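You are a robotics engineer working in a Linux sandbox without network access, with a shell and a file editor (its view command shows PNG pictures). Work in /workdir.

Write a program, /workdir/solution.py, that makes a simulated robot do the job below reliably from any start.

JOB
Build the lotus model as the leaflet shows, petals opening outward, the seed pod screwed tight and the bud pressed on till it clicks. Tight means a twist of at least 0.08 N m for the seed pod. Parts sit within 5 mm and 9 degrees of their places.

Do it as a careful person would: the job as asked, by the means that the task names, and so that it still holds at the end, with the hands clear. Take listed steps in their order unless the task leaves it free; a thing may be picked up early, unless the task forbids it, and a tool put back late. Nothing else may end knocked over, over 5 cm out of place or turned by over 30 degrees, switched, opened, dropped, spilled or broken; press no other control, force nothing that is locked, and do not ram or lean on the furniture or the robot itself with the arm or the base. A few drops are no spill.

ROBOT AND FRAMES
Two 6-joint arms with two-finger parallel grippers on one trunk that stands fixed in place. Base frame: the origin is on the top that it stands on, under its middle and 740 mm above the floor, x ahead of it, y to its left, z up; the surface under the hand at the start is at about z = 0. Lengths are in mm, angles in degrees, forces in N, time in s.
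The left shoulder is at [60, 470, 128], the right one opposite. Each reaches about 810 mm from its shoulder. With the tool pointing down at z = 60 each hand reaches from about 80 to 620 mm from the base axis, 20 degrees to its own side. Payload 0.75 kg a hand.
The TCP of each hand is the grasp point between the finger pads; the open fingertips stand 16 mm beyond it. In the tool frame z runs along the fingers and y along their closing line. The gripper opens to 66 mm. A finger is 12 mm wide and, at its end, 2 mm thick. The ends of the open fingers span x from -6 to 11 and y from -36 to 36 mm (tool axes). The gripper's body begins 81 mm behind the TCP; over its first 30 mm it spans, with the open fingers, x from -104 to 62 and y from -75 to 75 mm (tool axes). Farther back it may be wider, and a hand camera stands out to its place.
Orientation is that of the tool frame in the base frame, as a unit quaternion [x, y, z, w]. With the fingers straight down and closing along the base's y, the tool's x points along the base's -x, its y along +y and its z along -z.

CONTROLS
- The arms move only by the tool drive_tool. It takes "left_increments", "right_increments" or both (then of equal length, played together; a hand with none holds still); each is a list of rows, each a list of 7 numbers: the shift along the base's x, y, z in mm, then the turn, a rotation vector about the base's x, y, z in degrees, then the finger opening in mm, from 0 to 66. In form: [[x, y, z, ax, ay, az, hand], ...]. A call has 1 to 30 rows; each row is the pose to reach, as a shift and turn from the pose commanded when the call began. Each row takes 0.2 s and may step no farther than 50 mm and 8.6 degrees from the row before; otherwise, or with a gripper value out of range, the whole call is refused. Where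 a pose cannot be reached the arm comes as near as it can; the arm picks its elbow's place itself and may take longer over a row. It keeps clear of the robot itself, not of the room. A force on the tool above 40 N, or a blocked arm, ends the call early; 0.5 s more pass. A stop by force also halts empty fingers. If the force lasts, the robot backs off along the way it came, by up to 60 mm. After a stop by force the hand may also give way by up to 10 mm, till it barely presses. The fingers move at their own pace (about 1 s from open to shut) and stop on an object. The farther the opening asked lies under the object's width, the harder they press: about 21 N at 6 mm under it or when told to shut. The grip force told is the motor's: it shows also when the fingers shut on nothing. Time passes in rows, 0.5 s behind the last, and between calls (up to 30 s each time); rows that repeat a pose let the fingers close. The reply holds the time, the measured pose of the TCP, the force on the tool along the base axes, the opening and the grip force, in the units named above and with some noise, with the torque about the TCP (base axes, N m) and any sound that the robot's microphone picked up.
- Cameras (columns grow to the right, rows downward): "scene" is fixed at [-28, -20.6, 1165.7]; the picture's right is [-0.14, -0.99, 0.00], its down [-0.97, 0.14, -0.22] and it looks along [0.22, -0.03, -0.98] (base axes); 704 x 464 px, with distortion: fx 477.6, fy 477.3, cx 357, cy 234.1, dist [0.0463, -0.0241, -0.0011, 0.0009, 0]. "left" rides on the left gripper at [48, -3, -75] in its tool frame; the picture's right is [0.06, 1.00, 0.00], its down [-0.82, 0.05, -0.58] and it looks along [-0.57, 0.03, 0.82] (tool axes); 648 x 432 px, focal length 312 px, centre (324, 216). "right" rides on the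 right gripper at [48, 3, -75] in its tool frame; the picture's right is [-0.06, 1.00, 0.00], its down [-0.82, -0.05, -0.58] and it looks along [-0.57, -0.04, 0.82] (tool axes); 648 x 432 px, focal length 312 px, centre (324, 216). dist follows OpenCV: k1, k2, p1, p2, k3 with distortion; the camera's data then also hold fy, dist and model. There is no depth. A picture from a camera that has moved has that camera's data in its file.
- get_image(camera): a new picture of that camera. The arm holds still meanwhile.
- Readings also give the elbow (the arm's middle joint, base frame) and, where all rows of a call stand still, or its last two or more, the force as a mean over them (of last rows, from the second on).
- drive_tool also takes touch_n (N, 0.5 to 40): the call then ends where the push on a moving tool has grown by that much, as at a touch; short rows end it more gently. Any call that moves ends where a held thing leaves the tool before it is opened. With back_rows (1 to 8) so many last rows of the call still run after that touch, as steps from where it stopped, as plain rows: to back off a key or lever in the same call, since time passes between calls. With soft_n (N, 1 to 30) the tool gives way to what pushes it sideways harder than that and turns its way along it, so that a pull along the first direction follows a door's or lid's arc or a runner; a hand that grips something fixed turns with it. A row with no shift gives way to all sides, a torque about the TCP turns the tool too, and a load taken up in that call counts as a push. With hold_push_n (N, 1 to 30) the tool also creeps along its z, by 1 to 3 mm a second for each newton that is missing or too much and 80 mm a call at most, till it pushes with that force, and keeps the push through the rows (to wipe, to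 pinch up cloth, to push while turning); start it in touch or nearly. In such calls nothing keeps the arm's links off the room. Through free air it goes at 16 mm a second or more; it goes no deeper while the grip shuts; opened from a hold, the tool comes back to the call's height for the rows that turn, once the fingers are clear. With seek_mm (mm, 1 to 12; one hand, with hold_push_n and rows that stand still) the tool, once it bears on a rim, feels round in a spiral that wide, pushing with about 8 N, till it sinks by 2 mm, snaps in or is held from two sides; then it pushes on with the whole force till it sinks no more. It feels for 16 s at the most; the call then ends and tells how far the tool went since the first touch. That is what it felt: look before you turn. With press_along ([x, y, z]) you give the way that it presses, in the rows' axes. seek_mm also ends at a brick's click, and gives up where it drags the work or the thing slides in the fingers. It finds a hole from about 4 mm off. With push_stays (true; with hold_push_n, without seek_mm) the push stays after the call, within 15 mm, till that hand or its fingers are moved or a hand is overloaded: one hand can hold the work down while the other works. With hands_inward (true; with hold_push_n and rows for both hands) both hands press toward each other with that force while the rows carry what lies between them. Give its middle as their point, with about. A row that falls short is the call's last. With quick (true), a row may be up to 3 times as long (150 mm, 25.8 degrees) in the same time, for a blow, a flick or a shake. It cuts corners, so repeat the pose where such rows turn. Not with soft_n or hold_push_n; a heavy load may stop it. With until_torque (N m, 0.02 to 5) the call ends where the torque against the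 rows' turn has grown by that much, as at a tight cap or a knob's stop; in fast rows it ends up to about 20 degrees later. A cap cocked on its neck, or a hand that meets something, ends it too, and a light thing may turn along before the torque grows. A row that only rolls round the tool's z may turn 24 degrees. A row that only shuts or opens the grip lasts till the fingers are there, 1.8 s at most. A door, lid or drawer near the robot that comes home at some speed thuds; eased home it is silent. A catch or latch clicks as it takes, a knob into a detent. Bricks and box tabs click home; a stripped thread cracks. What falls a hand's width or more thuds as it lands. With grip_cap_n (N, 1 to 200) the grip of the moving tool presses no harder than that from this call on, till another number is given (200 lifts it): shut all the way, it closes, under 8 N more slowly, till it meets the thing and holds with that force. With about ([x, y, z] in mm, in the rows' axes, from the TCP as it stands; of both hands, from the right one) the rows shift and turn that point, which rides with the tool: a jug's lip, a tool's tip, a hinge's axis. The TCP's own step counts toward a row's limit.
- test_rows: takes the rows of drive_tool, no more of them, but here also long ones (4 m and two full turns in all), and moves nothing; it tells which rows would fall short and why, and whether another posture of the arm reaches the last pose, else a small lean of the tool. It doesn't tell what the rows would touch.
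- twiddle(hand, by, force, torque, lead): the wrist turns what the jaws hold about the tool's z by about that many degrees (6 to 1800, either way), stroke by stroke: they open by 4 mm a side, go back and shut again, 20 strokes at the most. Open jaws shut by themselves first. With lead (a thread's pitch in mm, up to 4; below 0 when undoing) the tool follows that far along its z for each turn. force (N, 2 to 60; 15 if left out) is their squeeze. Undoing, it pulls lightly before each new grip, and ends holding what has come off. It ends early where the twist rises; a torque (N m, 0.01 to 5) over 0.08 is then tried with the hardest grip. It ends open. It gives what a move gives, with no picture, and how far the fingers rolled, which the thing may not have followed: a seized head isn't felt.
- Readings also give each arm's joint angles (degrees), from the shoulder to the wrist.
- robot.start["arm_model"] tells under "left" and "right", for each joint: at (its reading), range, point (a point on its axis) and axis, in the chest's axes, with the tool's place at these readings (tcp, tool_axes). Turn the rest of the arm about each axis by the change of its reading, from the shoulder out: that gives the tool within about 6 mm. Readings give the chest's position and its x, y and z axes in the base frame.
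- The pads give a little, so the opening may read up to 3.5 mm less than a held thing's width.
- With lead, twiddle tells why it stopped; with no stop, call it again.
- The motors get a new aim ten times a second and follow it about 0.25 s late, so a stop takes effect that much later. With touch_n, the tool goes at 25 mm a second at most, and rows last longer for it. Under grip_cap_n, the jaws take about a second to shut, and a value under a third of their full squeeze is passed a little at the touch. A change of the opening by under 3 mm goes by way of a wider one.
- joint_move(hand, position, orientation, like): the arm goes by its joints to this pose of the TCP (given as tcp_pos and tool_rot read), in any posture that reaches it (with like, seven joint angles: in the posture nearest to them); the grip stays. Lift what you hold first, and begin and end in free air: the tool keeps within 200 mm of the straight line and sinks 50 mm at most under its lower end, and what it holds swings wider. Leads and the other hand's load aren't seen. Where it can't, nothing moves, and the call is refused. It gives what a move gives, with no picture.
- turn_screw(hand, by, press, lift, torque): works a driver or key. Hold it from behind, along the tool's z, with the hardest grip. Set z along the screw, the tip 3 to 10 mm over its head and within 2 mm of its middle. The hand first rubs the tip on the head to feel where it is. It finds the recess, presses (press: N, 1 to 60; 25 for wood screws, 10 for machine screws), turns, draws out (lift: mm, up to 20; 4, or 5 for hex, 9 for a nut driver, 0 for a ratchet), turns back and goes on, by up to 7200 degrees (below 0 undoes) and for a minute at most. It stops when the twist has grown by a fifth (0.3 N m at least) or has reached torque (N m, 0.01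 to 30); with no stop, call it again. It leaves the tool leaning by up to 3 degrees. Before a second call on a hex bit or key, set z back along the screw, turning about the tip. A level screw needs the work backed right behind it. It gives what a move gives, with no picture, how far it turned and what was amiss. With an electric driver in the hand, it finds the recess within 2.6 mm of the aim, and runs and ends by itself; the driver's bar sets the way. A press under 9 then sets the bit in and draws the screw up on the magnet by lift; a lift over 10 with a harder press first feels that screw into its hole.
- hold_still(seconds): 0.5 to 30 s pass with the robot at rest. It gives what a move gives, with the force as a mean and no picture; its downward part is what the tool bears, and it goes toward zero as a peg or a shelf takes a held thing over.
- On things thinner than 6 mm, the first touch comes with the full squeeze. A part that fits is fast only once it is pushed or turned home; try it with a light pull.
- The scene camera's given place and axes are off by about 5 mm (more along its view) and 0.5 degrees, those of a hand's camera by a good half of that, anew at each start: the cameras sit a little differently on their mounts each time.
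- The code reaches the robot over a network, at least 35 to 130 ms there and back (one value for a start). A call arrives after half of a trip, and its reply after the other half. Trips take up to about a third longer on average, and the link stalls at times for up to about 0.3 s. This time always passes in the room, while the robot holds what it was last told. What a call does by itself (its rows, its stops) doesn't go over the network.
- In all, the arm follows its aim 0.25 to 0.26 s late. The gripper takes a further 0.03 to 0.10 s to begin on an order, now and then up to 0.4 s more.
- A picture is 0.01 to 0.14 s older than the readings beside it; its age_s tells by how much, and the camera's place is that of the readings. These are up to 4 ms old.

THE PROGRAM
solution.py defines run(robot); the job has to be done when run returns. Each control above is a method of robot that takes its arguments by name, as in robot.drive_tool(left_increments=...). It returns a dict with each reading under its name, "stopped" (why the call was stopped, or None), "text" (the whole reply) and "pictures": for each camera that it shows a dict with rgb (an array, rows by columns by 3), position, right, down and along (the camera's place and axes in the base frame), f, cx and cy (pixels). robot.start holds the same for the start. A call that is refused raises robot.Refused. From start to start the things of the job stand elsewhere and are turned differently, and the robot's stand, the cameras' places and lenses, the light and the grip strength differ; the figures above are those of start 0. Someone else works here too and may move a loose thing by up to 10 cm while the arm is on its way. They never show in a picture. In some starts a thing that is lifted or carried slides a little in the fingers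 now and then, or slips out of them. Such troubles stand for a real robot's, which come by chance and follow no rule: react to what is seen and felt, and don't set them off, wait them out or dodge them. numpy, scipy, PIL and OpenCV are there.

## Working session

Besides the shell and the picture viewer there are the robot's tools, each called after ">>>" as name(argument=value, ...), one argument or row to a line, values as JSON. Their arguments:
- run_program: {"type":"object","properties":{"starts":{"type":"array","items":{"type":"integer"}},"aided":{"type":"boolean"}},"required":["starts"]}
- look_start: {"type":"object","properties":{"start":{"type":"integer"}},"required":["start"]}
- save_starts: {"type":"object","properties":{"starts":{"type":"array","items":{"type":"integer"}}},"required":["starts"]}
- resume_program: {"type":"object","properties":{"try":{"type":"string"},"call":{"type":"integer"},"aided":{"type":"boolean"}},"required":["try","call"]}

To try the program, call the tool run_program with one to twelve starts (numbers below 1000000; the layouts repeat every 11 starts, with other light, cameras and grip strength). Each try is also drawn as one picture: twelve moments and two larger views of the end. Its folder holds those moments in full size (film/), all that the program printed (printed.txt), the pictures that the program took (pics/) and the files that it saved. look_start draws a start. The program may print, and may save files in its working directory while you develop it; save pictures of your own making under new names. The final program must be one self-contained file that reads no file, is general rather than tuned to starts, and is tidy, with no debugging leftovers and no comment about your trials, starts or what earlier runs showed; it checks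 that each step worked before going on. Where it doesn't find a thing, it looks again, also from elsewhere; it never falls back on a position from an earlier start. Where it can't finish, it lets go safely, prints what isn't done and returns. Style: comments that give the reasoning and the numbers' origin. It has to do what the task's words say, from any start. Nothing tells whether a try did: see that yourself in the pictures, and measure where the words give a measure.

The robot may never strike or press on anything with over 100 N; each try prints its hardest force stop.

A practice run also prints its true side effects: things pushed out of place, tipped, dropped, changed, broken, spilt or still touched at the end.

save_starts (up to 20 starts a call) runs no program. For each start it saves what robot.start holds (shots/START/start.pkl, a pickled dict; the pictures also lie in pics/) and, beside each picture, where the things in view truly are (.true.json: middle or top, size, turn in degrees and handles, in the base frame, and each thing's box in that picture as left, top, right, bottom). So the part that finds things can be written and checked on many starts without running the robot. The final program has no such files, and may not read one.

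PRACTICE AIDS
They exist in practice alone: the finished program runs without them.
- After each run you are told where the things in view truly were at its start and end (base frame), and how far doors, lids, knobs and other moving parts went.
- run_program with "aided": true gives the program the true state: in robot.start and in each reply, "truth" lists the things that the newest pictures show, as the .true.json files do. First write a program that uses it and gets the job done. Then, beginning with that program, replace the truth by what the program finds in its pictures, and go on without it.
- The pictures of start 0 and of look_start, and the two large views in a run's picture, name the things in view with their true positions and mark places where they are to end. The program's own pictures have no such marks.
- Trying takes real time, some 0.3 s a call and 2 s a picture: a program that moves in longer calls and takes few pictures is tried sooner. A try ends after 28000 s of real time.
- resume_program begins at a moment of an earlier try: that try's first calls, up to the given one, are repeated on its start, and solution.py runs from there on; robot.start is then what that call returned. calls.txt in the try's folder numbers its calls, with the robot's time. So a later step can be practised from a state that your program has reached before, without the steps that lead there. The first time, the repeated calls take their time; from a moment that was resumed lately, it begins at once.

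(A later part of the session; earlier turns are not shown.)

```bash
cd /workdir && cat src/75_plan.py src/90_job.py
```

```text
# ---------------------------------------------------------------- planning

class Joint:
    """How a part goes into the model: what carries it, its seats there, and the way that its foot takes.

    `mouth` is the foot's height above the seat where it enters, and `bite` the depth from which it is surely in.
    The way's points are given from the mouth, and kept in the seat's frame.
    """

    def __init__(self, carrier, seats, mouth, way=((0, 0, 24), (0, 0, 6)), bite=2.2):
        self.carrier, self.seats, self.mouth, self.bite = carrier, seats, mouth, bite
        self.way = [np.add(point, Z * mouth) for point in way]


HOLE_DEPTH, SLOT_DEPTH = 19.6, 12      # as far as the parts go in
JOINTS = {"leaf": Joint("base", [pose((*HOLES["leaf"], BASE_TOP - HOLE_DEPTH))], HOLE_DEPTH, bite=3),
          "stem": Joint("base", [pose((*HOLES["stem"], BASE_TOP - HOLE_DEPTH)) @ turned(Z, 60 * k) for k in range(6)], HOLE_DEPTH),
          "ring": Joint("stem", [pose(Z * HUB_TOP)], POST_TOP - HUB_TOP, [(0, 0, 28), (0, 0, 6)]),
          "pod": Joint("stem", [pose(Z * POST_TOP)], STUD_TOP - POST_TOP, bite=0.8),       # the thread stops it 1.7 mm in
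          "large": Joint("stem", [slot @ pose(Z * -SLOT_DEPTH) for slot in SLOTS["large"]], SLOT_DEPTH, [(6, 0, 24), (0, 0, 6)]),
          # The stamens overhang the inner slots, so a small petal comes in aslant.
          "small": Joint("stem", [slot @ pose(Z * -SLOT_DEPTH) for slot in SLOTS["small"]], SLOT_DEPTH, [(10, 0, 28), (3.5, 0, 6)]),
          "stalk": Joint("base", [pose((*HOLES["stalk"], BASE_TOP - HOLE_DEPTH))], HOLE_DEPTH, bite=3),
          "bud": Joint("stalk", [pose(Z * STALK_SHOULDER)], STALK_TOP - STALK_SHOULDER)}
STAND_OFF, LIFT = 48, 30               # how far back a hand waits and looks; how far a part is lifted straight up
HANDOVER = 5                           # the cost of passing a part from hand to hand
MEETING_TURNS = np.array([spin(Z * yaw) @ spin(X * tilt) @ spin(Y * roll)
                          for yaw in (0, -30, 30) for tilt in (0, -25, 25) for roll in range(0, 360, 30)])
MEETING_PLACES = np.array(list(itertools.product((220, 310, 400), (-200, -100, 0, 100, 200), (150, 240))), float)


class Planner:
    """Finds the chain of grasps that takes one kind of part from where it is into the model."""

    def __init__(self, room, kind):
        self.room, self.kind, self.joint = room, kind, JOINTS[kind]
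        self.carrier = room.the(self.joint.carrier)
        taken = [thing.pose[:2, 3] for thing in room.things if thing.kind == kind and thing.holder is self.carrier]
        seats = [seat for seat in self.joint.seats if all(norm(seat[:2, 3] - at) > 7 for at in taken)]
        spins = range(0, 360, 15) if kind in NECKS and kind != "stem" else (0,)
        self.seats = np.array([seat @ turned(Z, yaw) for seat in seats for yaw in spins])
        self.rated = {}
        # A part that stands askew in its seat is out of the way by the time it is fitted anew.
        self.astray = [thing for thing in room.things if thing.kind == kind and not thing.holder and thing.middle[2] > 30]

    def fittings(self, arm, held, grasp):
        """The cost of each free seat for this arm, with the part at the pose `held` in its hand."""
        if grasp.fitting is None:
            return np.full(len(self.seats), np.inf)
        places, back = self.carrier.place() @ self.seats, inverse(held)
        costs = grasp.fitting + self.room.postures(arm, places @ back, grasp.opening - 3, skip=self.astray, margin=1.0)
        for k in np.flatnonzero(np.isfinite(costs)):
            above = places[k] @ pose(self.joint.way[0]) @ back
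            costs[k] += self.room.postures(arm, [above], grasp.width, (self.kind, held), self.astray)[0] / 2
        return costs

    def best_seat(self, arm, held, grasp):
        """The easiest seat from which the hand also gets out again, with its cost."""
        costs = self.fittings(arm, held, grasp)
        for k in np.argsort(costs)[:np.isfinite(costs).sum()]:
            joints = arm.joints_for(self.carrier.place() @ self.seats[k] @ inverse(held))
            if self.room.way_out(arm, joints, grasp.opening - 3, STAND_OFF, self.astray, 0.5):
                return costs[k], self.seats[k]
        return np.inf, None

    def finish_cost(self, arm, grasp):
        if (arm, grasp.name) not in self.rated:
            self.rated[arm, grasp.name] = self.best_seat(arm, inverse(grasp.tool), grasp)[0]
        return self.rated[arm, grasp.name]

    def meeting(self, giver, held, hold, grasp):
        """Where the giver can offer the part for this grasp of the other hand: (cost, the giver's joint angles)."""
        taker, between = self.room.partner(giver), held @ grasp.tool
        # The line from wrist to wrist is laid about along the line from shoulder to shoulder.
        across = unit(Z - between[:3, 2])
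        aside = unit(np.cross(across, between[:3, 2] + 0.01 * X + 0.02 * Y))
        tools = np.tile(np.eye(4), (len(MEETING_PLACES), len(MEETING_TURNS), 1, 1))
        tools[..., :3, :3] = MEETING_TURNS @ np.array([giver.side * aside, -giver.side * across, -np.cross(aside, across)])
        tools[..., :3, 3] = MEETING_PLACES[:, None]
        tools = tools.reshape(-1, 4, 4)
        ours, theirs = giver.joints_for(tools), taker.joints_for(tools @ between)
        waiting = taker.joints_for(tools @ between @ pose(Z * -STAND_OFF))
        costs = (strain(ours) + strain(theirs) + strain(waiting) / 2 + strain(giver.joints_for(tools @ pose(Z * -STAND_OFF))) / 2
                 + np.nan_to_num(abs(ours - giver.joints).max(1) + abs(theirs[:, 5])) / 200 + tools[:, 2, 3] / 300
                 + ramp(np.linalg.norm(tools[:, :2, 3] - self.room.the("base").middle[:2], axis=1), 190, 110))    # not over the model
        best = np.argsort(costs)[:min(60, np.isfinite(costs).sum())]
        for arm, joints, opening, load in ((giver, ours, hold.opening, (self.kind, held)), (taker, theirs, grasp.opening, None),
                                           (taker, waiting, grasp.opening, None)):
            if len(best):
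                best = best[self.room.clearance(arm, joints[best], opening, load) > 18]
        return (costs[best[0]] / 2, ours[best[0]]) if len(best) else (np.inf, None)

    def relay(self, giver, held, hold, further=2):
        """The best next handover: (cost to the end, the other hand's grasp, the giver's joint angles).

        If the other hand can't fit the part, it holds it for the giver to take it anew; so many `further` times at most.
        """
        taker, best = self.room.partner(giver), (np.inf, None, None)
        fitting = [(HANDOVER + grasp.cost + self.finish_cost(taker, grasp), grasp, False) for grasp in grasps(self.kind)]
        passing = [(2 * HANDOVER + grasp.cost, grasp, True) for grasp in grasps(self.kind) if further]
        tries = 0
        for cost, grasp, again in sorted(fitting + passing, key=lambda option: option[0]):
            if cost + 2 >= best[0] or tries > (6 if best[1] else 30):
                break
            if hands_clear(held @ grasp.tool, hold.opening, grasp.opening):
                if again:
                    cost += self.relay_cost(taker, grasp, further - 1) - HANDOVER
                if cost < best[0]:
                    tries += 1
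                    extra, joints = self.meeting(giver, held, hold, grasp)
                    best = min(best, (cost + extra, grasp, joints), key=lambda option: option[0])
        return best

    def relay_cost(self, arm, grasp, further=2):
        if (arm, grasp.name, further) not in self.rated:
            self.rated[arm, grasp.name, further] = self.relay(arm, inverse(grasp.tool), grasp, further)[0]
        return self.rated[arm, grasp.name, further]

    def picks(self, arm, thing, skip, margin):
        """The grasps by which this arm can take the part up, with their costs."""
        found = []
        for opening, group in itertools.groupby(sorted(grasps(self.kind), key=lambda grasp: grasp.opening), lambda grasp: grasp.opening):
            group = list(group)
            tools = thing.place() @ np.array([grasp.tool for grasp in group])
            costs = self.room.postures(arm, tools, opening, skip=skip, margin=margin)
            for failed in self.room.mishaps:
                alike = ramp(np.einsum("nij,ij->n", tools[:, :3, :3], failed[:3, :3]), 2.6, 3)      # within 35 degrees
                costs += (1.5 + 4 * alike) * (np.linalg.norm(tools[:, :3, 3] - failed[:3, 3], axis=1) < 30)
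            tools[:, 2, 3] += LIFT
            costs += strain(arm.joints_for(tools)) / 2
            found += [(cost + grasp.cost, grasp) for cost, grasp in zip(costs, group) if np.isfinite(cost)]
        return found

    def first_step(self, things):
        """Which of these parts to take up, and how: (arm, part, grasp, what the fingers may brush), or None."""
        light = [thing for thing in self.room.things if thing.kind in BLADES and thing.holder is None]
        # Petals that lie near the flower go first, before it spreads over them.
        later = {thing: 8 * ramp(norm((thing.middle - self.carrier.middle)[:2]), 160, 220) * (self.kind == "large") for thing in things}
        for brushed, margin in (([], 0.8), (light, -1.0)):
            options = []
            for arm in self.room.arms:
                partner = self.room.partner(arm)
                passed = min(min(self.finish_cost(each, grasp) for grasp in grasps(self.kind)) + count * HANDOVER
                             for each, count in ((partner, 1), (arm, 2)))
                options += [(cost + later[thing] + min(self.finish_cost(arm, grasp), passed), cost + later[thing], arm, thing, grasp)
                            for thing in things for cost, grasp in self.picks(arm, thing, [thing] + brushed, margin)]
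            best, relayed = (np.inf, None), set()
            for hope, cost, arm, thing, grasp in sorted(options, key=lambda option: option[0]):
                if hope + 2.5 >= best[0] or len(relayed) > (4 if best[1] and self.kind in BLADES else 40):
                    break
                if self.room.way_out(arm, arm.joints_for(thing.place() @ grasp.tool), grasp.opening, STAND_OFF, brushed, margin):
                    onward = self.finish_cost(arm, grasp)
                    if onward > HANDOVER + 3:
                        onward = min(onward, self.relay_cost(arm, grasp))
                        relayed.add((arm, grasp.name))
                    best = min(best, (cost + onward, (arm, thing, grasp, brushed)), key=lambda option: option[0])
            if best[1]:
                DEBUG('plan', best[1][0].name, best[1][1].middle.round(), best[1][2].name, cost=best[0], brushed=len(brushed))
                return best[1]
        return None

    def better_places(self, petal):
        """Shifts over the table that meet nothing and leave the petal easy to take, the best first."""
        room, points, rated = self.room, apply(petal.pose, petal.shape.skin(5)[0]), []
        others = np.vstack([apply(thing.place(), thing.shape.skin(6)[0]) for thing in room.things if thing is not petal])
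        others = cKDTree(others[(others[:, 2] > points[:, 2].min() + 3) & (others[:, 2] < points[:, 2].max() + 5), :2])
        for length, angle in itertools.product((25, 50, 75), range(0, 360, 30)):
            shift = length * flat(angle)
            gaps = [others.query((points + shift * share)[:, :2])[0].min() for share in np.linspace(0, 1, length // 5)]
            if min(gaps) > min(gaps[0], 5) - 1:
                there = Thing(petal.kind, shifted(petal.pose, shift))
                costs = sorted(cost for arm in room.arms for cost, _ in self.picks(arm, there, [petal], 0.8))
                if costs:
                    rated.append((np.mean((costs + [15] * 12)[:12]) + length / 50, shift))
        return [shift for _, shift in sorted(rated, key=lambda option: option[0])]

    def way_to_drag(self, petals):
        """How to draw one of these petals to a better place: (arm, petal, where the fingertips press, shift)."""
        room = self.room
        for petal in petals:
            (point,), normal = BLADES[petal.kind].cut(0.5, [0])
            point, back = point - normal * Blade.THICK * (petal.pose[2, :3] @ normal < 0), petal.pose[:3, :3].T
            turns = [back @ hand_pose(0 * X, yaw, pitch, roll)[:3, :3]
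                     for yaw in range(0, 360, 30) for pitch in (0, 20, 40) for roll in range(0, 360, 45)]
            touches = [Grasp("press", point, turn[:, 2], turn[:, 1], -back[:, 2], 0, 0, 1, 0) for turn in turns]
            tools = petal.pose @ np.array([touch.tool for touch in touches])
            for shift, arm in itertools.product(self.better_places(petal)[:6], room.arms):
                costs = sum(room.postures(arm, tools + pose(shift * share) - np.eye(4), 2, skip=[petal]) for share in np.linspace(0, 1, 5))
                for k in np.argsort(costs + room.chance.random(len(costs)))[:min(12, np.isfinite(costs).sum())]:
                    if all(room.way_out(arm, arm.joints_for(shifted(tools[k], by)), 2, STAND_OFF, [petal]) for by in (0 * X, shift)):
                        DEBUG('drag', arm.name, petal.middle.round(), shift.round(), cost=costs[k])
                        return arm, petal, touches[k], shift
        return None


# ---------------------------------------------------------------- the job

ORDER = ["leaf", "stem", "ring", "pod"] + ["large"] * 6 + ["small"] * 6 + ["stalk", "bud"]       # as on the leaflet
FIXTURES = ["left tray", "right tray", "base"]
TALL = FIXTURES + ["leaf", "stem", "stalk"]
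TABLE = np.array([(0, -680, 0), (660, 680, 150)])


def less(kinds, things):
    """The list of kinds with one entry struck out for each of the things."""
    return list((collections.Counter(kinds) - collections.Counter(thing.kind for thing in things)).elements())


class Builder:
    def __init__(self, robot):
        self.link = Link(robot)
        self.room = Room(self.link)
        self.hands = Hands(self.room)
        self.doubted = []               # mounted parts that are to be looked at from all sides

    def mounted(self):
        return [thing for thing in self.room.things if thing.seat is not None]

    def undone(self):
        return less(ORDER, self.mounted())

    def missing(self):
        """The kinds of the things whose place is not known."""
        return less(FIXTURES + ORDER, self.room.things)

    def find(self, views, low, high):
        things = self.room.things
        for tray in [thing for thing in things if "tray" in thing.kind]:        # a finger may have pushed it
            first = tray.pose
            fit({tray: [10, 10, 0.3, 0.05, 0.05, 3]}, best_views(views, tray, things, 5), things, (20, 14) + COARSE)
            DEBUG('  tray', tray.kind, tray.support, tray.seen, moved(tray, first))
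            if tray.support < BORNE_OUT or tray.seen < 150:
                tray.pose = first
        for tall in (True, False):
            wanted = [kind for kind in self.missing() if (kind in TALL) == tall]
            if wanted:
                things += search(wanted, views, things, np.maximum(low, TABLE[0]), np.minimum(high, [*TABLE[1, :2], 150 if tall else 80]))
        DEBUG('found; missing', self.missing())

    def take_stock(self):
        room, views = self.room, survey(self.link)
        points = calibrate(room.arms, views)
        for arm in room.arms:
            arm.white = table_colour([view for view in views if view.arm is arm])
        room.things.append(find_leaflet(points, views))
        self.find(views, *TABLE)
        if self.missing():
            self.look_everywhere()
        if not all(room.the(kind) for kind in FIXTURES):
            raise Failed("the base and the two trays were not all found")
        # The table stands in a corner of the room, and the trays keep their places on it.
        left, right = (room.the(kind).pose[:3, 3] for kind in FIXTURES[:2])
        room.table, room.right_wall, room.back_wall = (left[2] + right[2]) / 2, right[1] - 405, (left[0] + right[0]) / 2 + 400
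        DEBUG('stock', *['%s %s %.2f' % (t.kind, t.middle.round().astype(int).tolist(), t.support) for t in room.things[3:]])

    def tour(self, arm, stops):
        """Pictures from those of the joint angles that the arm can get to."""
        room, views = self.room, []
        room.park(room.partner(arm))
        if not room.held_by(arm):
            arm.gap = 66
        for joints in stops:
            if within_range(joints) and room.clearance(arm, joints, 66, room.load(arm), other=room.partner(arm))[0] > 14:
                room.travel(arm, joints, rest=2)
                views.append(self.link.look(arm))
        return views

    def photograph(self, spot, distance, count):
        """Pictures of a spot from several sides, by the free hand that gets round it best."""
        tours = [(arm, self.room.viewpoints(arm, spot, distance, count)) for arm in self.room.arms if not self.room.held_by(arm)]
        return self.tour(*max(tours, key=lambda option: len(option[1]) - norm(option[0].shoulder - spot) / 300))

    def look_for(self, spot):
        """Looks for the missing parts round a spot: a part that is moved or falls stays within some 100 mm."""
        spot = np.clip(spot * [1, 1, 0], (100, -560, 0), (520, 560, 0))
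        self.find(self.photograph(spot, 290, 5), spot - [170, 170, 0], spot + 170)

    def find_anew(self, thing):
        self.room.things.remove(thing)
        self.look_for(thing.middle)

    def look_everywhere(self):
        """Goes over the whole table again, from somewhat other places; a petal that fitted badly may be of the other size."""
        room, views = self.room, []
        for arm in room.arms:
            tools = [nudged(mirrored(arm, *place), room.chance.normal(size=6) * [20, 20, 0, 4, 4, 15]) for place in SURVEY]
            views += self.tour(arm, arm.joints_for(np.array(tools)))
        room.things[:] = [thing for thing in room.things if thing.holder or thing.kind not in BLADES or thing.support > 0.65]
        self.find(views, *TABLE)
        if self.missing() and room.the("base"):
            self.look_for(room.the("base").middle)

    def inspect(self, things):
        """Looks at the model from all sides; those of the things that don't sit right count as loose or missing again."""
        room, base = self.room, self.room.the("base")
        views = self.photograph(base.middle + Z * 60, 300, 5)
        model = room.model()
        posts = {thing: PLAY for thing in model if thing.holder is base and thing not in things}
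        fit({base: [5, 5, 2, 0.3, 0.3, 3], **posts}, views, room.things, COARSE + (0.6,))
        DEBUG('inspect base', base.support)
        if base.support < 0.4:
            rest = [thing for thing in room.things if thing not in model]
            for found in search(["base"], views, rest, base.middle * [1, 1, 0] - [220, 220, 0], base.middle + [220, 220, 40]):
                # Once parts stand in its holes, its two ends are told apart by how it lay before.
                flip = 180 * (len(model) > 1 and found.pose[:3, 0] @ base.pose[:3, 0] < 0)
                base.pose = found.pose @ turned(Z, flip)
                fit({base: [3, 3, 1, 0.3, 0.3, 2], **posts}, views, room.things, WIDE)
            if base.support < 0.4:
                raise Failed("the base was not found again")
        for thing in sorted(things, key=lambda each: ORDER.index(each.kind)):
            thing.pose = thing.seat
            fit({thing: SEATED}, best_views(views, thing, room.things, 3) or views, room.things, WIDE)
            DEBUG_VIEW('inspect %s %d' % (thing.kind, things.index(thing)), best_views(views, thing, room.things, 2), [thing], room.things)
            bears_others = any(other.holder is thing for other in model)
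            if thing.support < 0.33 and thing.seen > 40 and not bears_others:
                room.things.remove(thing)
            elif not sits_right(thing) and thing.support > 0.55:
                if bears_others or thing.kind in ("pod", "bud"):
                    thing.flaw = "the %s sits askew or too high" % NAMES[thing.kind]
                else:
                    thing.pass_to(None)
        self.doubted = []
        if self.missing():
            self.find(views, base.middle * [1, 1, 0] - [220, 220, 0], base.middle + 220)

    def loose(self, kind):
        return [thing for thing in self.room.things if thing.kind == kind and thing.seat is None]

    def take_up(self, planner, things):
        """Picks one of these parts.  A petal that can't be got at, or has thrice slipped away, is first drawn elsewhere."""
        room, kind = self.room, planner.kind
        hopeful = [thing for thing in things if sum(norm(tool[:3, 3] - thing.middle) < 45 for tool in room.mishaps) < 3]
        step = planner.first_step(hopeful if kind in BLADES else things)
        if step is None and kind in BLADES:
            room.mishaps.clear()
            way = planner.way_to_drag(things)
            if way:
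                self.hands.drag(*way)
                self.find_anew(way[1])
            step = planner.first_step(self.loose(kind))
        if step is None:
            raise Failed("no way was found to take up the %s" % NAMES[kind])
        self.hands.pick(*step)
        return step[1]

    def mount(self, kind):
        room = self.room
        if not self.loose(kind):
            self.look_everywhere()
        loose = self.loose(kind)
        if not loose:
            raise Failed("the %s was not found" % NAMES[kind])
        planner = Planner(room, kind)
        thing = next((thing for thing in loose if thing.holder), None) or self.take_up(planner, loose)
        for _ in range(6):
            arm = thing.holder
            cost, seat = planner.best_seat(arm, thing.pose, thing.grasp)
            onward, grasp, joints = planner.relay(arm, thing.pose, thing.grasp) if cost > HANDOVER + 3 else (np.inf, None, None)
            DEBUG('next', arm.name, fit=cost, relay=onward, grasp=grasp and grasp.name, at=grasp and arm.tool_at(joints)[:3, 3].round())
            if onward < cost:
                self.hands.hand_over(arm, thing, grasp, joints)
            elif seat is not None:
                if not Fitting(self.hands, arm, thing, seat).run():
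                    self.doubted.append(thing)
                return
        raise Failed("the %s can't be fitted as it is held" % NAMES[kind])

    def recover(self, lost, start_afresh):
        """Gets the hands clear, finds out what they still hold, and looks again for what has gone astray."""
        room, astray = self.room, []
        for arm in sorted(room.arms, key=lambda each: room.held_by(each) is not None):
            thing = room.held_by(arm)
            arm.relax(0 if thing else max(arm.gap, arm.opening + 10), grip_cap_n=200)
            if thing and arm.opening < EMPTY:
                thing.pass_to(None)
                astray.append(thing)
            elif thing and (start_afresh or thing is lost):
                self.hands.set_down(arm, thing)
                astray.append(thing)
            elif not thing and room.clearance(arm, arm.joints, arm.opening, other=room.partner(arm))[0] < 15:
                self.hands.draw_back(arm)
        if lost and (lost.kind == "base" or lost.seat is not None):
            self.inspect([thing for thing in self.mounted() if thing is lost])
        elif lost and lost not in astray:
            astray.append(lost)
        for thing in astray:
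            self.find_anew(thing)

    def build(self):
        """Mounts part after part, and at the end looks the whole model over."""
        in_a_row, checks = 0, 2
        for _ in range(90):
            CHECKPOINT('before_%s' % (self.undone() + ['end'])[0], self)
            try:
                if self.doubted:
                    self.inspect(self.doubted)
                elif self.undone():
                    self.mount(self.undone()[0])
                    in_a_row = 0
                elif checks:
                    checks -= 1
                    self.inspect(self.mounted())
                    checks *= bool(self.undone())
                else:
                    return
            except Failed as trouble:
                DEBUG('TROUBLE', trouble, trace=True)
                in_a_row += 1
                if in_a_row > 14:
                    raise
                with contextlib.suppress(Failed):       # the next attempt shows what is still amiss
                    self.recover(trouble.thing if isinstance(trouble, Lost) else None, in_a_row % 3 == 0)

    def stand_back(self):
        """Sets down whatever is still held and takes both hands away from the model."""
        for arm in self.room.arms:
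            with contextlib.suppress(Failed):
                if self.room.held_by(arm):
                    self.hands.set_down(arm, self.room.held_by(arm))
        for arm in self.room.arms * 2:                  # one may have to wait for the other
            with contextlib.suppress(Failed):
                self.room.park(arm)


def run(robot):
    builder = Builder(robot)
    try:
        builder.take_stock()
        builder.build()
    except Failed as trouble:
        print("Stopped: %s." % trouble)
    finally:
        builder.stand_back()
    faults = ["not mounted: %s (%d)" % (NAMES[kind], count) for kind, count in collections.Counter(builder.undone()).items()]
    faults += [thing.flaw for thing in builder.mounted() if thing.flaw]
    print("Not done: %s." % "; ".join(faults) if faults else "The lotus is built.")
```

```bash
cd /workdir && cat src/80_hands.py
```

```text
# ---------------------------------------------------------------- handling the parts

class Lost(Failed):
    """A part is not where it should be, or may have been pushed away."""

    def __init__(self, thing, what=None):
        super().__init__(what or "the %s is not where it was" % NAMES[thing.kind])
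        self.thing = thing


BORNE_OUT = 0.45                       # right poses get a support of 0.55 to 0.95, wrong ones seldom as much as this
WIDE, NEAR = COARSE[1:] + (0.6,), COARSE[3:] + (0.6,)
# How far a pose may be off (x, y, z, turns).  In the hand a part slides along the pads and swivels between them.
LYING, IN_HAND, STEADY = [4, 4, 1.5, 3, 3, 4], [2, 1, 2, 4, 8, 4], [0.7, 0.5, 0.7, 2, 3, 2]
SLIPS = np.array([(0, 0, 0, 0, 0, 0), (0, 0, 0, 0, 7, 0), (0, 0, 0, 0, -7, 0), (0, 0, 6, 0, 0, 0), (0, 0, 2, 0, 18, 0),
                  (0, 0, 2, 0, -18, 0), (0, 0, 0, 0, 0, 16), (0, 0, 0, 0, 0, -16), (0, 0, 2, 14, 0, 0), (0, 0, 2, -14, 0, 0),
                  (0, 0, 4, 0, 35, 0), (0, 0, 4, 0, -35, 0)], float)
EMPTY = 1.2                            # fingers that shut further hold nothing: a petal keeps them 2.8 mm apart


class Hands:
    """Takes parts up, passes them on and lets them go, each time by sight."""

    def __init__(self, room):
        self.room, self.link = room, room.link

    def sight(self, thing, views, spread, slips=SLIPS[:1], loose=()):
        """Fits a part to pictures, from further first guesses if it fits badly; tells whether they bear it out."""
        if isinstance(thing.holder, Arm) and thing.holder.opening < EMPTY:
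            raise Lost(thing)
        first, fits = thing.pose, []
        for slip in slips:
            thing.pose = turned_about(first, FINGERTIPS, slip)
            fit({thing: spread}, views, self.room.things, WIDE, loose=loose)
            fits.append((thing.support - 0.03 * slip.any(), thing.pose))
            if thing.support > 0.72:
                break
        thing.support, thing.pose = max(fits, key=lambda option: option[0])
        DEBUG('  sight', thing.kind, [round(each[0], 2) for each in fits], moved=moved(thing, first))
        DEBUG_VIEW('sight ' + thing.kind, views, [thing], self.room.things)
        if thing.support < BORNE_OUT:
            thing.pose = first
        return thing.support >= BORNE_OUT

    def approach(self, arm, thing, grasp, brushed):
        """Brings the open fingers round the part, after a look from close by."""
        room = self.room

        def way_in(length):
            path = room.way_out(arm, arm.joints_for(thing.place() @ grasp.tool), grasp.opening, length, brushed, -1.5)
            if path is None:
                raise Failed("no room to reach the %s" % NAMES[thing.kind])
            return path[-1]

        waiting = way_in(STAND_OFF)
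        arm.gap = 50 if room.clearance(arm, waiting, 50)[0] > 4 and grasp.opening < 50 else grasp.opening      # open, they hide less
        room.travel(arm, waiting, rest=2)
        spread, slips = LYING, SLIPS[:1]
        if thing.holder:        # it is turned as the other hand saw it, if it did; their ideas of a place differ by up to 3 mm
            spread, slips = ([2.5] * 3 + [2] * 3, slips) if thing.support > BORNE_OUT else ([2.5] * 3 + [6] * 3, SLIPS)
        if not self.sight(thing, [self.link.look(arm)], spread, slips):
            raise Lost(thing)
        goal, near = thing.place() @ grasp.tool, arm.tool_at(way_in(26))
        arm.gap = grasp.opening
        arm.slide(near, speed=0.4, rest=2)
        arm.settle(near, FINGERTIPS, (2, 3, 2), 2)
        arm.slide(goal, speed=0.2, free=False)
        blocked = norm(twist_between(goal, arm.tool)[:3]) > 6          # then trimming would only press harder
        off = arm.settle(goal, FINGERTIPS, (1.5, 1.0, 2), 0 if blocked else 4)
        DEBUG('  at grasp', off, twist_between(goal, arm.tool))
        if off > 2.5:
            raise Failed("the fingers did not get round the %s" % NAMES[thing.kind])

    def close_on(self, arm, thing, grasp):
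        """Shuts the fingers; they draw the part to their middle and square it up."""
        arm.relax(0)
        DEBUG('  gripped', grasp.name, opening=arm.opening, width=grasp.width)
        if not max(EMPTY, grasp.width - 6) < arm.opening < grasp.width + 4:
            arm.grip(grasp.opening)
            raise Failed("the fingers did not close on the %s" % NAMES[thing.kind])
        thing.pass_to(arm)
        point, closing = apply(thing.pose, grasp.point), thing.pose[:3, :3] @ grasp.tool[:3, 1]
        thing.pose, thing.grasp = turned_about(thing.pose, point, np.r_[-point * Y, np.cross(closing, Y) / RAD]), grasp

    def pick(self, arm, thing, grasp, brushed):
        self.room.park(self.room.partner(arm))
        self.room.mishaps.append(thing.place() @ grasp.tool)        # struck out again once it has worked
        try:
            self.approach(arm, thing, grasp, brushed)
            self.close_on(arm, thing, grasp)
        except Failed as trouble:
            raise Lost(thing, str(trouble)) from trouble
        arm.slide(shifted(arm.tool, Z * LIFT), rest=2)
        self.sight(thing, [self.link.look(arm)], IN_HAND, SLIPS)
        self.room.mishaps.pop()

    def drag(self, arm, thing, touch, shift):
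        """Draws a petal over the table under the shut fingertips, which grip it better than the table does."""
        self.room.park(self.room.partner(arm))
        self.approach(arm, thing, touch, [thing])
        pressed = shifted(thing.place() @ touch.tool, Z * -5)        # some 6 N
        arm.slide(pressed, shifted(pressed, shift), speed=0.12, free=False)
        thing.pose = shifted(thing.pose, shift)
        self.draw_back(arm)

    def hand_over(self, giver, thing, grasp, joints):
        room, taker, hold = self.room, self.room.partner(giver), thing.grasp
        if room.clearance(giver, joints, giver.opening, room.load(giver), other=taker)[0] < 20:
            room.park(taker)
        room.travel(giver, joints, rest=2)
        giver.relax()
        self.sight(thing, [self.link.look(giver)], IN_HAND, SLIPS)
        if not hands_clear(thing.pose @ grasp.tool, hold.opening, grasp.opening, 2):
            raise Failed("the %s has shifted in the hand" % NAMES[thing.kind])
        CHECKPOINT('offer', self)
        self.approach(taker, thing, grasp, [])
        self.close_on(taker, thing, grasp)
        giver.grip(hold.opening)
        giver.slide(giver.tool @ pose(Z * -STAND_OFF), rest=2)
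        views = [self.link.look(taker), self.link.look(giver)]
        self.sight(thing, views, IN_HAND, SLIPS, loose=views[1:])

    def draw_back(self, arm):
        """Takes an open hand straight out from between the parts."""
        for margin in (0.5, -1.5, -np.inf):
            path = self.room.way_out(arm, arm.joints, arm.opening, STAND_OFF, margin=margin)
            if path:
                return arm.follow(path, 0.25, rest=2)
        raise Failed("the %s hand can't draw back" % arm.name)

    def set_down(self, arm, thing):
        """Puts a part on a free piece of the table, as low and as upright as it can be held."""
        room, shape = self.room, thing.shape
        spots = np.array([(x, y * arm.side, 0.0) for x in range(140, 460, 35) for y in range(0, 560, 35)])
        others = np.vstack([apply(each.place(), each.shape.skin(12)[0]) for each in room.things if each is not thing])
        free = np.minimum(cKDTree(others[:, :2]).query(spots[:, :2])[0], 75)
        spots = spots[np.argsort(np.linalg.norm(spots - (280, 260 * arm.side, 0), axis=1) / 12 - free)[:6]]
        tools, costs = [], []
        for spot, yaw, pitch in itertools.product(spots, range(0, 360, 45), range(-30, 76, 15)):
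            held = hand_pose(spot * 0, yaw, pitch) @ thing.pose
            middle, lowest = apply(held, shape.centre), apply(held, shape.corners)[..., 2].min()
            tools.append(hand_pose(spot - middle * [1, 1, 0] + Z * (room.table + 2.5 - lowest), yaw, pitch))
            costs.append((middle[2] - lowest) / 10 if thing.kind in BLADES else angle_between(held[:3, 2], Z) / 4)
        above = np.array([shifted(tool, Z * LIFT) for tool in tools])
        costs += room.postures(arm, tools, thing.grasp.opening) + room.postures(arm, above, arm.opening, room.load(arm), margin=8)
        if not np.isfinite(costs).any():
            raise Failed("no place was found to set the %s down" % NAMES[thing.kind])
        room.park(room.partner(arm))
        room.travel(arm, arm.joints_for(above[np.argmin(costs)]))
        arm.slide(tools[np.argmin(costs)], speed=0.15, free=False)
        arm.relax(thing.grasp.opening - 3)
        thing.pass_to(None)
        self.draw_back(arm)


# ---------------------------------------------------------------- putting a part in

# A mouth catches a part from about 1 mm off, while sight errs by 0.4 mm and a move by 0.7 mm.  So the first
# pecks aim at its middle, and later ones go round it in case sight is further off.
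PECKS = [0 * X] * 3 + [1.1 * flat(90 + 144 * k) for k in range(5)] + [0 * X] + [2 * flat(90 + 154 * k) for k in range(7)]
PLAY = [0.3, 0.3, 0.4, 1.2, 1.2, 1.5]  # how a stem or stalk moves in its hole
SEATED = [1, 1, 2.5, 4, 4, 4]
TIGHT = 0.12                           # N m: the 0.08 asked for, and a margin for the motors' rough sense of torque
POD_REACH = 522                        # with the fingers straight down over the stem an arm gives out at about 550 mm


def sits_right(thing):
    """Well within the 5 mm and 9 degrees that the job allows."""
    off = inverse(thing.seat) @ thing.pose
    turn = norm(turn_of(off[:3, :3])) if thing.kind in BLADES else angle_between(off[:3, 2], Z)
    DEBUG('  sits', thing.kind, thing.support, thing.seen, off[:3, 3], turn_of(off[:3, :3]))
    return norm(off[:3, 3]) < 3.5 and turn < 7.5


class Fitting:
    """One attempt to put a held part into its seat, while the other hand's camera watches from the side."""

    def __init__(self, hands, arm, thing, seat):
        self.hands, self.room, self.link = hands, hands.room, hands.link
        self.arm, self.thing, self.seat, self.joint = arm, thing, seat, JOINTS[thing.kind]
        self.base, self.carrier = self.room.the("base"), self.room.the(self.joint.carrier)
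        self.riders = [other for other in self.room.things if other.holder is self.carrier and other.kind == "pod"]
        self.watcher, self.shift = None, np.zeros(3)
        self.drag = self.way_nearer() if thing.kind == "stem" else 0 * X

    def tool_for(self, foot):
        """The tool's pose that puts the part upright with its foot at this point of the seat's frame."""
        return self.carrier.place() @ self.seat @ pose(foot) @ inverse(self.thing.pose)

    def foot(self):
        """Where the part's foot is, in the seat's frame."""
        return (inverse(self.carrier.place() @ self.seat) @ self.thing.place())[:3, 3]

    def way_nearer(self):
        """How to shift the base, by 40 mm at most, so that an arm can screw the pod on from straight above."""
        hole = (self.base.pose @ self.seat)[:3, 3]
        rim = apply(self.base.pose, lathe([(100, 6), (100, 20)], 96, squash=0.76).reshape(-1, 3))
        shifts = np.array([0 * X] + [length * flat(angle) for length in (10, 20, 30, 40) for angle in range(90, 271, 15)])
        free = self.room.gaps(rim + shifts[:, None], np.zeros(len(rim)), self.room.model())
        far = cdist((hole + shifts)[:, :2], [arm.shoulder[:2] for arm in self.room.arms]).min(1)
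        costs = np.maximum(far - POD_REACH, 0) + 0.3 * np.linalg.norm(shifts, axis=1) + shifts.any(1) * (5 + 25 * ramp(free, 6, 2))
        return shifts[costs.argmin()]

    def take_places(self):
        """The working hand goes above the seat, and the other to where it sees the part come down."""
        arm, room, thing, other = self.arm, self.room, self.thing, self.room.partner(self.arm)
        room.park(other)
        room.travel(arm, arm.joints_for(self.tool_for(self.joint.way[0])))
        at_mouth, seated = (arm.joints_for(self.tool_for(Z * height)) for height in (self.joint.mouth, 0))
        last = arm.joints_for(shifted(arm.tool_at(seated), self.drag))
        busy = [at_mouth, arm.joints, seated, last] + (room.way_out(arm, last, 44, STAND_OFF, margin=-np.inf) or [])[-1:]
        if thing.kind == "pod":
            busy += [np.r_[joints[:5], roll] for joints in (seated, busy[-1]) for roll in range(-165, 166, 30)]
        where, points = arm.tool_at(at_mouth) @ thing.pose, thing.shape.skin(4)[0]
        low = points[points[:, 2] < 16]
        points = np.vstack([low[::max(1, len(low) // 20)], thing.shape.probes[thing.shape.probes[:, 2] < 60]])
        face = where[:3, :3] @ BLADES[thing.kind].cut(0.4, [0])[1] if thing.kind in BLADES else None
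        post = room.lookout(other, apply(where, points), busy, face)
        DEBUG('lookout', post, drag=self.drag)
        if post is not None:
            self.watcher, other.gap = other, 66
            room.travel(other, post)
        self.link.drive({each: [each.joints - each.sag(each.joints)] * 3 for each in room.arms}, free=False)

    def look(self):
        views = [self.link.look(arm) for arm in (self.arm, self.watcher) if arm]
        for view in views[1:]:
            view.shift = self.shift
        return views

    def watch(self, views, spread, shifted_by=0.7, rounds=NEAR, riders=()):
        """Fits part and model to the same pictures, so that the arms' and the cameras' errors drop out."""
        model = {self.carrier: PLAY, self.base: np.multiply([1, 1, 0.6, 0.1, 0.1, 0.6], shifted_by)}
        spreads = {self.thing: spread, **model} if spread else model
        DEBUG_FIRSTS(spreads)
        fit(spreads, views, self.room.things, rounds, riders or self.riders, views[1:])
        self.shift = views[-1].shift
        DEBUG('  watch', *['%.2f' % thing.support for thing in spreads], foot=self.foot(), held=moved(list(spreads)[0], _LAST['firsts'][0]), base=moved(self.base, _LAST['firsts'][-1])[[0, 1, 2, 5]], shift=self.shift.round(1))
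        DEBUG_VIEW('watch ' + self.thing.kind, views, list(spreads), self.room.things)

    def locate(self):
        """The part may have slid on the way here, and the model may have been moved."""
        views, model = self.look(), self.room.model()
        firsts = self.base.pose, self.carrier.pose
        fit({self.base: [12, 12, 1, 0.1, 0.1, 4]}, views, self.room.things, (18, 13, 9), model)
        self.watch(views, None, 4, COARSE, model)
        DEBUG('  model', joint_support(model), moved=norm(self.base.pose[:3, 3] - firsts[0][:3, 3]))
        # The whole model gets a support of 0.5 to 0.8; a fit that has run to a wrong place may get 0.45.
        if joint_support(model) < (0.28 if norm(self.base.pose[:3, 3] - firsts[0][:3, 3]) < 5 else 0.5):
            self.base.pose, self.carrier.pose = firsts
            raise Lost(self.base)
        if not self.hands.sight(self.thing, views, IN_HAND, SLIPS, views[1:]):
            raise Lost(self.thing)
        self.watch(views, STEADY)

    def follow(self):
        """Like locate, for a part that has only been touched."""
        views = self.look()
        self.hands.sight(self.thing, views, IN_HAND, SLIPS[:3], views[1:])
        self.watch(views, STEADY)
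        if self.thing.support < BORNE_OUT - 0.1:
            raise Lost(self.thing)

    def move(self, *feet, **options):
        return self.arm.slide(*[self.tool_for(foot) for foot in feet], speed=0.08, **options)

    def is_in(self, depth):
        foot = self.foot()
        return foot[2] < self.joint.mouth - depth and norm(foot[:2]) < 3.5

    def enter(self):
        """Pecks at the mouth, lightly and without sliding on it, till the part goes in."""
        mouth, poise = self.joint.mouth, self.joint.way[-1]
        for count, aim in enumerate(PECKS):
            self.move(aim + poise, rest=1)
            if count % 2 or not count or self.thing.kind in BLADES:
                self.follow()
            self.move(aim + Z * (mouth + 2), aim + Z * (mouth - 4.5), free=False)
            DEBUG('  peck', count, aim[:2], felt=self.foot())
            if self.foot()[2] < mouth - self.joint.bite / 2:
                self.follow()
                home = {"pod": lambda: True, "bud": self.click_home}.get(self.thing.kind, self.push_home)
                if self.is_in(self.joint.bite) and home() or self.clicked():
                    return
            self.withdraw(2)
        raise Failed("the %s would not go in" % NAMES[self.thing.kind])

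    def withdraw(self, height):
        """Straight up, till the foot is that high above the mouth."""
        rise = self.joint.mouth + height - self.foot()[2]
        if rise > 3:
            self.arm.slide(shifted(self.arm.tool, Z * rise), speed=0.1, free=False)

    def push_home(self):
        """The parts slide in freely, so a few newtons will do."""
        self.move(Z * -1.5, free=False)
        for _ in range(3):
            self.follow()
            if self.is_in(self.joint.mouth - 1.6):
                return True
            self.arm.lean_on(self.tool_for(Z * max(-1, self.foot()[2] - 4)))
        return False

    def clicked(self):
        return self.thing.kind == "bud" and any(sound in self.link.heard for sound in ("click", "snap"))

    def click_home(self):
        """Presses harder by some 4 N at a time, up to about 35 N; the bud mostly snaps on at 5 to 8."""
        self.move(Z * -1, free=False)
        for _ in range(9):
            DEBUG('  pressing', self.foot(), self.link.heard)
            if self.clicked():
                return True
            self.arm.lean_on(self.tool_for(Z * (self.foot()[2] - 3)))
        self.arm.relax()
        self.follow()
        self.thing.flaw = "the bud was not heard to click" if self.is_in(self.joint.mouth - 1.6) and not self.clicked() else None
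        return bool(self.thing.flaw)

    def watch_pod(self, height):
        """The pod stays on the stud, however the hand has risen or sunk round it."""
        self.thing.holder, self.thing.pose = self.carrier, self.seat @ pose(Z * height)
        self.watch(self.look(), [0.4, 0.4, 1.2, 1, 1, 0.1], 1.5)
        return float(np.clip(self.foot()[2], 0, self.joint.mouth))

    def regrip(self, height):
        """Opens, rolls the wrist back and takes hold again, lightly and right on the pod's axis; tells its height."""
        arm, thing = self.arm, self.thing
        arm.relax(44, grip_cap_n=200)
        arm.follow([np.r_[arm.joints[:5], -150]], rest=1)
        height = self.watch_pod(height)
        upright = self.carrier.place() @ self.seat @ pose(Z * height)
        goal = min((upright @ turned(Z, yaw) @ thing.grasp.tool for yaw in range(360)), key=lambda tool: -tool[:3, 0] @ arm.tool[:3, 0])
        with contextlib.suppress(Failed):       # near its full stretch the arm gets only so close
            arm.settle(goal, FINGERTIPS, (0.9, 1.5, 1.5), 4)
        arm.relax(0, grip_cap_n=8)
        if abs(arm.opening - thing.grasp.width) > 5:
            raise Lost(thing)
        return height

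    def screw_home(self):
        """Turns the pod down in strokes of the wrist, some eight of 300 degrees, and then tightens it."""
        arm, height, stops = self.arm, self.foot()[2], 0
        for stroke in range(16):
            aims = [np.r_[arm.aim[:5], each[5]] for each in arm.paced([np.r_[arm.joints[:5], 150]])]
            stopped = self.link.drive({arm: aims}, free=False, may_stop=True, until_torque=0.06)["stopped"]
            DEBUG('  stroke', stroke, arm.joints[5], height, arm.opening, arm.tool[2, 3])
            height, stops = max(0, height - 0.7), (stops + 1) * bool(stopped)       # the thread's pitch is 1 mm
            if stopped and (self.watch_pod(height) < 1.5 or stops > 2):
                break
            height = self.regrip(height)
        else:
            raise Failed("it does not come down on its thread")
        CHECKPOINT('snug', self)
        for _ in range(4):
            reply = self.link.call("twiddle", hand=arm.name, by=60, force=15, torque=TIGHT, lead=1.0)
            DEBUG('  twiddle', reply['stopped'])
            arm.forget_aim()
            arm.grip(44, grip_cap_n=200)
            if "rose to the torque" in str(reply["stopped"]):
                return
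        raise Failed("the twist does not rise")

    def run(self):
        """Tells whether the pictures show the part in its seat afterwards."""
        arm, thing = self.arm, self.thing
        self.take_places()
        CHECKPOINT('hover', self)
        self.locate()
        self.link.heard = ""
        # A pod or bud that has caught is never lifted again: it would draw its carrier out of the base.
        try:
            self.enter()
        except Failed:
            DEBUG('  fitting failed', trace=True)
            if not self.clicked():
                self.withdraw(4)
                self.move(self.joint.way[0])
                raise
        if thing.kind == "pod":
            try:
                self.screw_home()
            except Failed as trouble:
                DEBUG('  screwing failed', trouble, trace=True)
                thing.flaw = "the seed pod is not tight, as %s" % trouble
        if self.drag.any():
            start = arm.tool
            arm.slide(shifted(start, self.drag), speed=0.08, free=False)
            self.base.pose = shifted(self.base.pose, (arm.tool - start)[:3, 3] * [1, 1, 0])
        arm.relax(thing.grasp.opening - 3, grip_cap_n=200)
        thing.holder, thing.pose, thing.seat = self.carrier, self.seat, self.seat
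        self.hands.draw_back(arm)
        self.watch(self.look(), SEATED, 4 if self.drag.any() or thing.kind == "pod" else 1.5, WIDE)
        return sits_right(thing) and thing.support > BORNE_OUT
```

```bash
cd /workdir && cat exp/d3.py && cat exp/ed.py && cat build.py && python3 build.py && cd exp && export OMP_NUM_THREADS=1 OPENBLAS_NUM_THREADS=1 && (time python3 d3.py 11 12 13 14 15 16 > /tmp/d3a.txt 2>&1 & python3 d3.py 17 18 19 20 21 > /tmp/d3b.txt 2>&1; wait); cat /tmp/d3a.txt /tmp/d3b.txt | cut -c1-220
```

```text
from g4 import *
import time,S,os
S.DEBUG=lambda *a,**k:0
def room_of(s):
    link,known=pickle.load(open('/tmp/known%d.pkl'%s,'rb'))
    room=Room(link)
    for t in known: room.things.append(Thing(t.kind,t.pose))
    trays=np.array([t.pose[:3,3] for t in room.things if 'tray' in t.kind]); room.table=trays[:,2].mean(); room.right_wall,room.back_wall=trays[:,1].min()-405,trays[:,0].mean()+400
    for a in room.arms: a.joints=a.joints_for(mirrored(a,*HOME)); a.opening=66
    return room
short=lambda g:g.name.replace('across ','a').replace('round ','r').replace(' ',',')
if __name__=='__main__':
  for s in map(int,sys.argv[1:]):
    room=room_of(s); out=[]; t0=time.process_time()
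    for kind in ['leaf','stem','ring','pod']+['large']*6+['small']*6+['stalk','bud']:
        ts=[t for t in room.things if t.kind==kind and t.holder is None]
        if not ts: continue
        t1=time.process_time(); P=Planner(room,kind)
        try:
            step=P.first_step(ts)
            if step is None and kind in BLADES:
                way=P.way_to_drag(ts)
                if way:
                    out.append('drag petal %s %s by %s lean %.0f (%.0fs)'%(way[0].name,way[1].middle.round(),way[3].round(),angle_between((way[1].pose@way[2].tool)[:3,2],-Z),time.process_time()-t1)); way[1].pose=shifted(way[1].pose,way[3]); step=P.first_step(ts)
            if step is None: raise Failed('x')
            arm,t,g,br=step; txt='%s %s%s %s'%(kind,arm.name[0],'!'*bool(br),short(g))
            for n in range(4):
                c=P.finish_cost(arm,g)
                if c<=HANDOVER+3: break
                c2,g2,j=P.relay(arm,inverse(g.tool),g)
                if c<=c2: break
                txt+=' >%s %s'%(arm.tool_at(j)[:3,3].round().astype(int).tolist() if 0 else '',short(g2)); arm,g=room.partner(arm),g2
            c,seat=P.best_seat(arm,inverse(g.tool),g); txt+=' %s%.1f'%(arm.name[0],c)
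        except Failed as e: t=ts[0]; seat=None; txt='%s FAIL'%kind
        if seat is None: seat=P.seats[0]
        out.append(txt+' (%.0fs)'%(time.process_time()-t1))
        t.holder,t.pose=P.carrier,seat
        if kind=='stem':
            F=Fitting.__new__(Fitting); F.base=P.carrier; F.seat=seat; F.room=room; d=F.way_nearer(); F.base.pose=shifted(F.base.pose,d); out.append('drag %s'%d.round())
    print('L',s%11,'%.0fs'%(time.process_time()-t0),'; '.join(o for o in out if os.environ.get('V') or 'FAIL' in o or '!' in o or 'drag' in o or '22,' in o or ',3 ' in o or 'pod' in o),flush=True)
def sub(f,a,b):
    f='/workdir/src/'+f; s=open(f).read(); assert s.count(a)==1,(f,a,s.count(a)); open(f,'w').write(s.replace(a,b))
import sys, glob, re
src=''.join(open(f).read() for f in sorted(glob.glob('/workdir/src/*.py')))
arg=sys.argv[1] if len(sys.argv)>1 else None
if arg=='final':
    src=re.sub(r'(?m)^\s*(DEBUG\w*|CHECKPOINT)\(.*\n','',src)
    open('/workdir/solution.py','w').write(src.rstrip()+'\n')
else:
    dev=src+open('/workdir/dev.py').read()
    open('/workdir/exp/S.py','w').write(dev)
    if arg: open('/workdir/solution.py','w').write(dev+open(arg).read())
L 0 13s drag [0. 0. 0.]; pod r r0,0,0 r0.0 (0s); large r! a0.65,0,1,0,1,3 > flat,-1,30 l0.7 (0s); small r a0.55,0,1,15,1,3 > end,0,0 > flat,1,0 r0.0 (1s); drag petal right [ 450. -352.    3.] by [ 38. -65.   0.] lean 40 
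L 1 14s drag [0. 0. 0.]; pod l r0,105,0 > r1,-90,0 > r0,0,0 l0.0 (1s); drag petal left [195. 388.   3.] by [ -0. -50.   0.] lean 40 (2s); small r a0.55,22,1,-30,1,5 > flat,1,-30 l2.1 (0s)
L 2 14s drag [-9.  5.  0.]; pod l r0,0,0 l0.1 (0s); large l a0.55,22,1,15,1,5 > end,180,0 > flat,1,-30 l0.7 (5s); small r a0.55,-22,-1,45,1,3 > end,0,0 > flat,1,0 r0.0 (1s); drag petal right [ 404. -355.   13.] by [ 0. 5
L 3 20s drag [0. 0. 0.]; pod l r0,90,0 > r1,-90,0 > r0,0,0 l0.0 (0s); small r a0.55,0,-1,0,1,3 > flat,1,-30 l0.9 (0s); small l! a0.55,22,-1,15,1,5 > end,90,0 > flat,-1,30 l1.0 (2s)
L 4 8s drag [-7.  7.  0.]; pod l r0,0,0 l0.0 (0s); large l a0.55,22,1,0,1,8 > end,180,0 > flat,-1,0 l0.0 (1s); large l a0.55,0,1,-15,1,3 > flat,1,45 r1.7 (0s); large l! a0.55,-22,1,30,1,8 > end,0,0 > flat,-1,-30 l0.7 (1s
L 5 9s drag [0. 0. 0.]; pod l r0,0,0 l0.0 (0s)
L 6 16s drag [-10. -17.   0.]; pod r r0,-45,0 > r0,-105,0 > r0,0,0 r0.1 (3s)
L 7 12s drag [0. 0. 0.]; pod l r0,0,0 l0.0 (0s); large l a0.55,22,1,30,1,8 > end,180,0 > flat,-1,-15 l0.2 (0s); small r a0.55,0,1,-15,1,3 > flat,1,15 l0.2 (0s); small r! tab,-1,0,1,5 > a0.55,0,1,-15,-1,8 > flat,1,15 r0.4
L 8 12s drag [0. 0. 0.]; pod l r0,0,0 l0.0 (0s); small r a0.65,0,-1,-30,1,3 > flat,-1,30 l2.9 (0s)
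L 9 9s drag [-35.  20.   0.]; pod l r0,-30,0 > r0,105,0 > r0,0,0 l0.1 (0s); large l a0.55,-22,-1,-45,1,3 > end,180,0 > flat,-1,0 l0.0 (0s)
L 10 15s drag [-5.  9.  0.]; pod l r0,0,0 l0.1 (0s); large l a0.55,0,1,-15,1,3 > end,0,0 > flat,1,-45 l1.7 (1s); small r a0.55,0,1,-15,1,3 > end,180,0 > flat,1,0 r0.0 (0s); drag petal right [487. -53.   3.] by [-43. -25.
real	1m18.283s
user	1m17.421s
sys	0m0.325s
```

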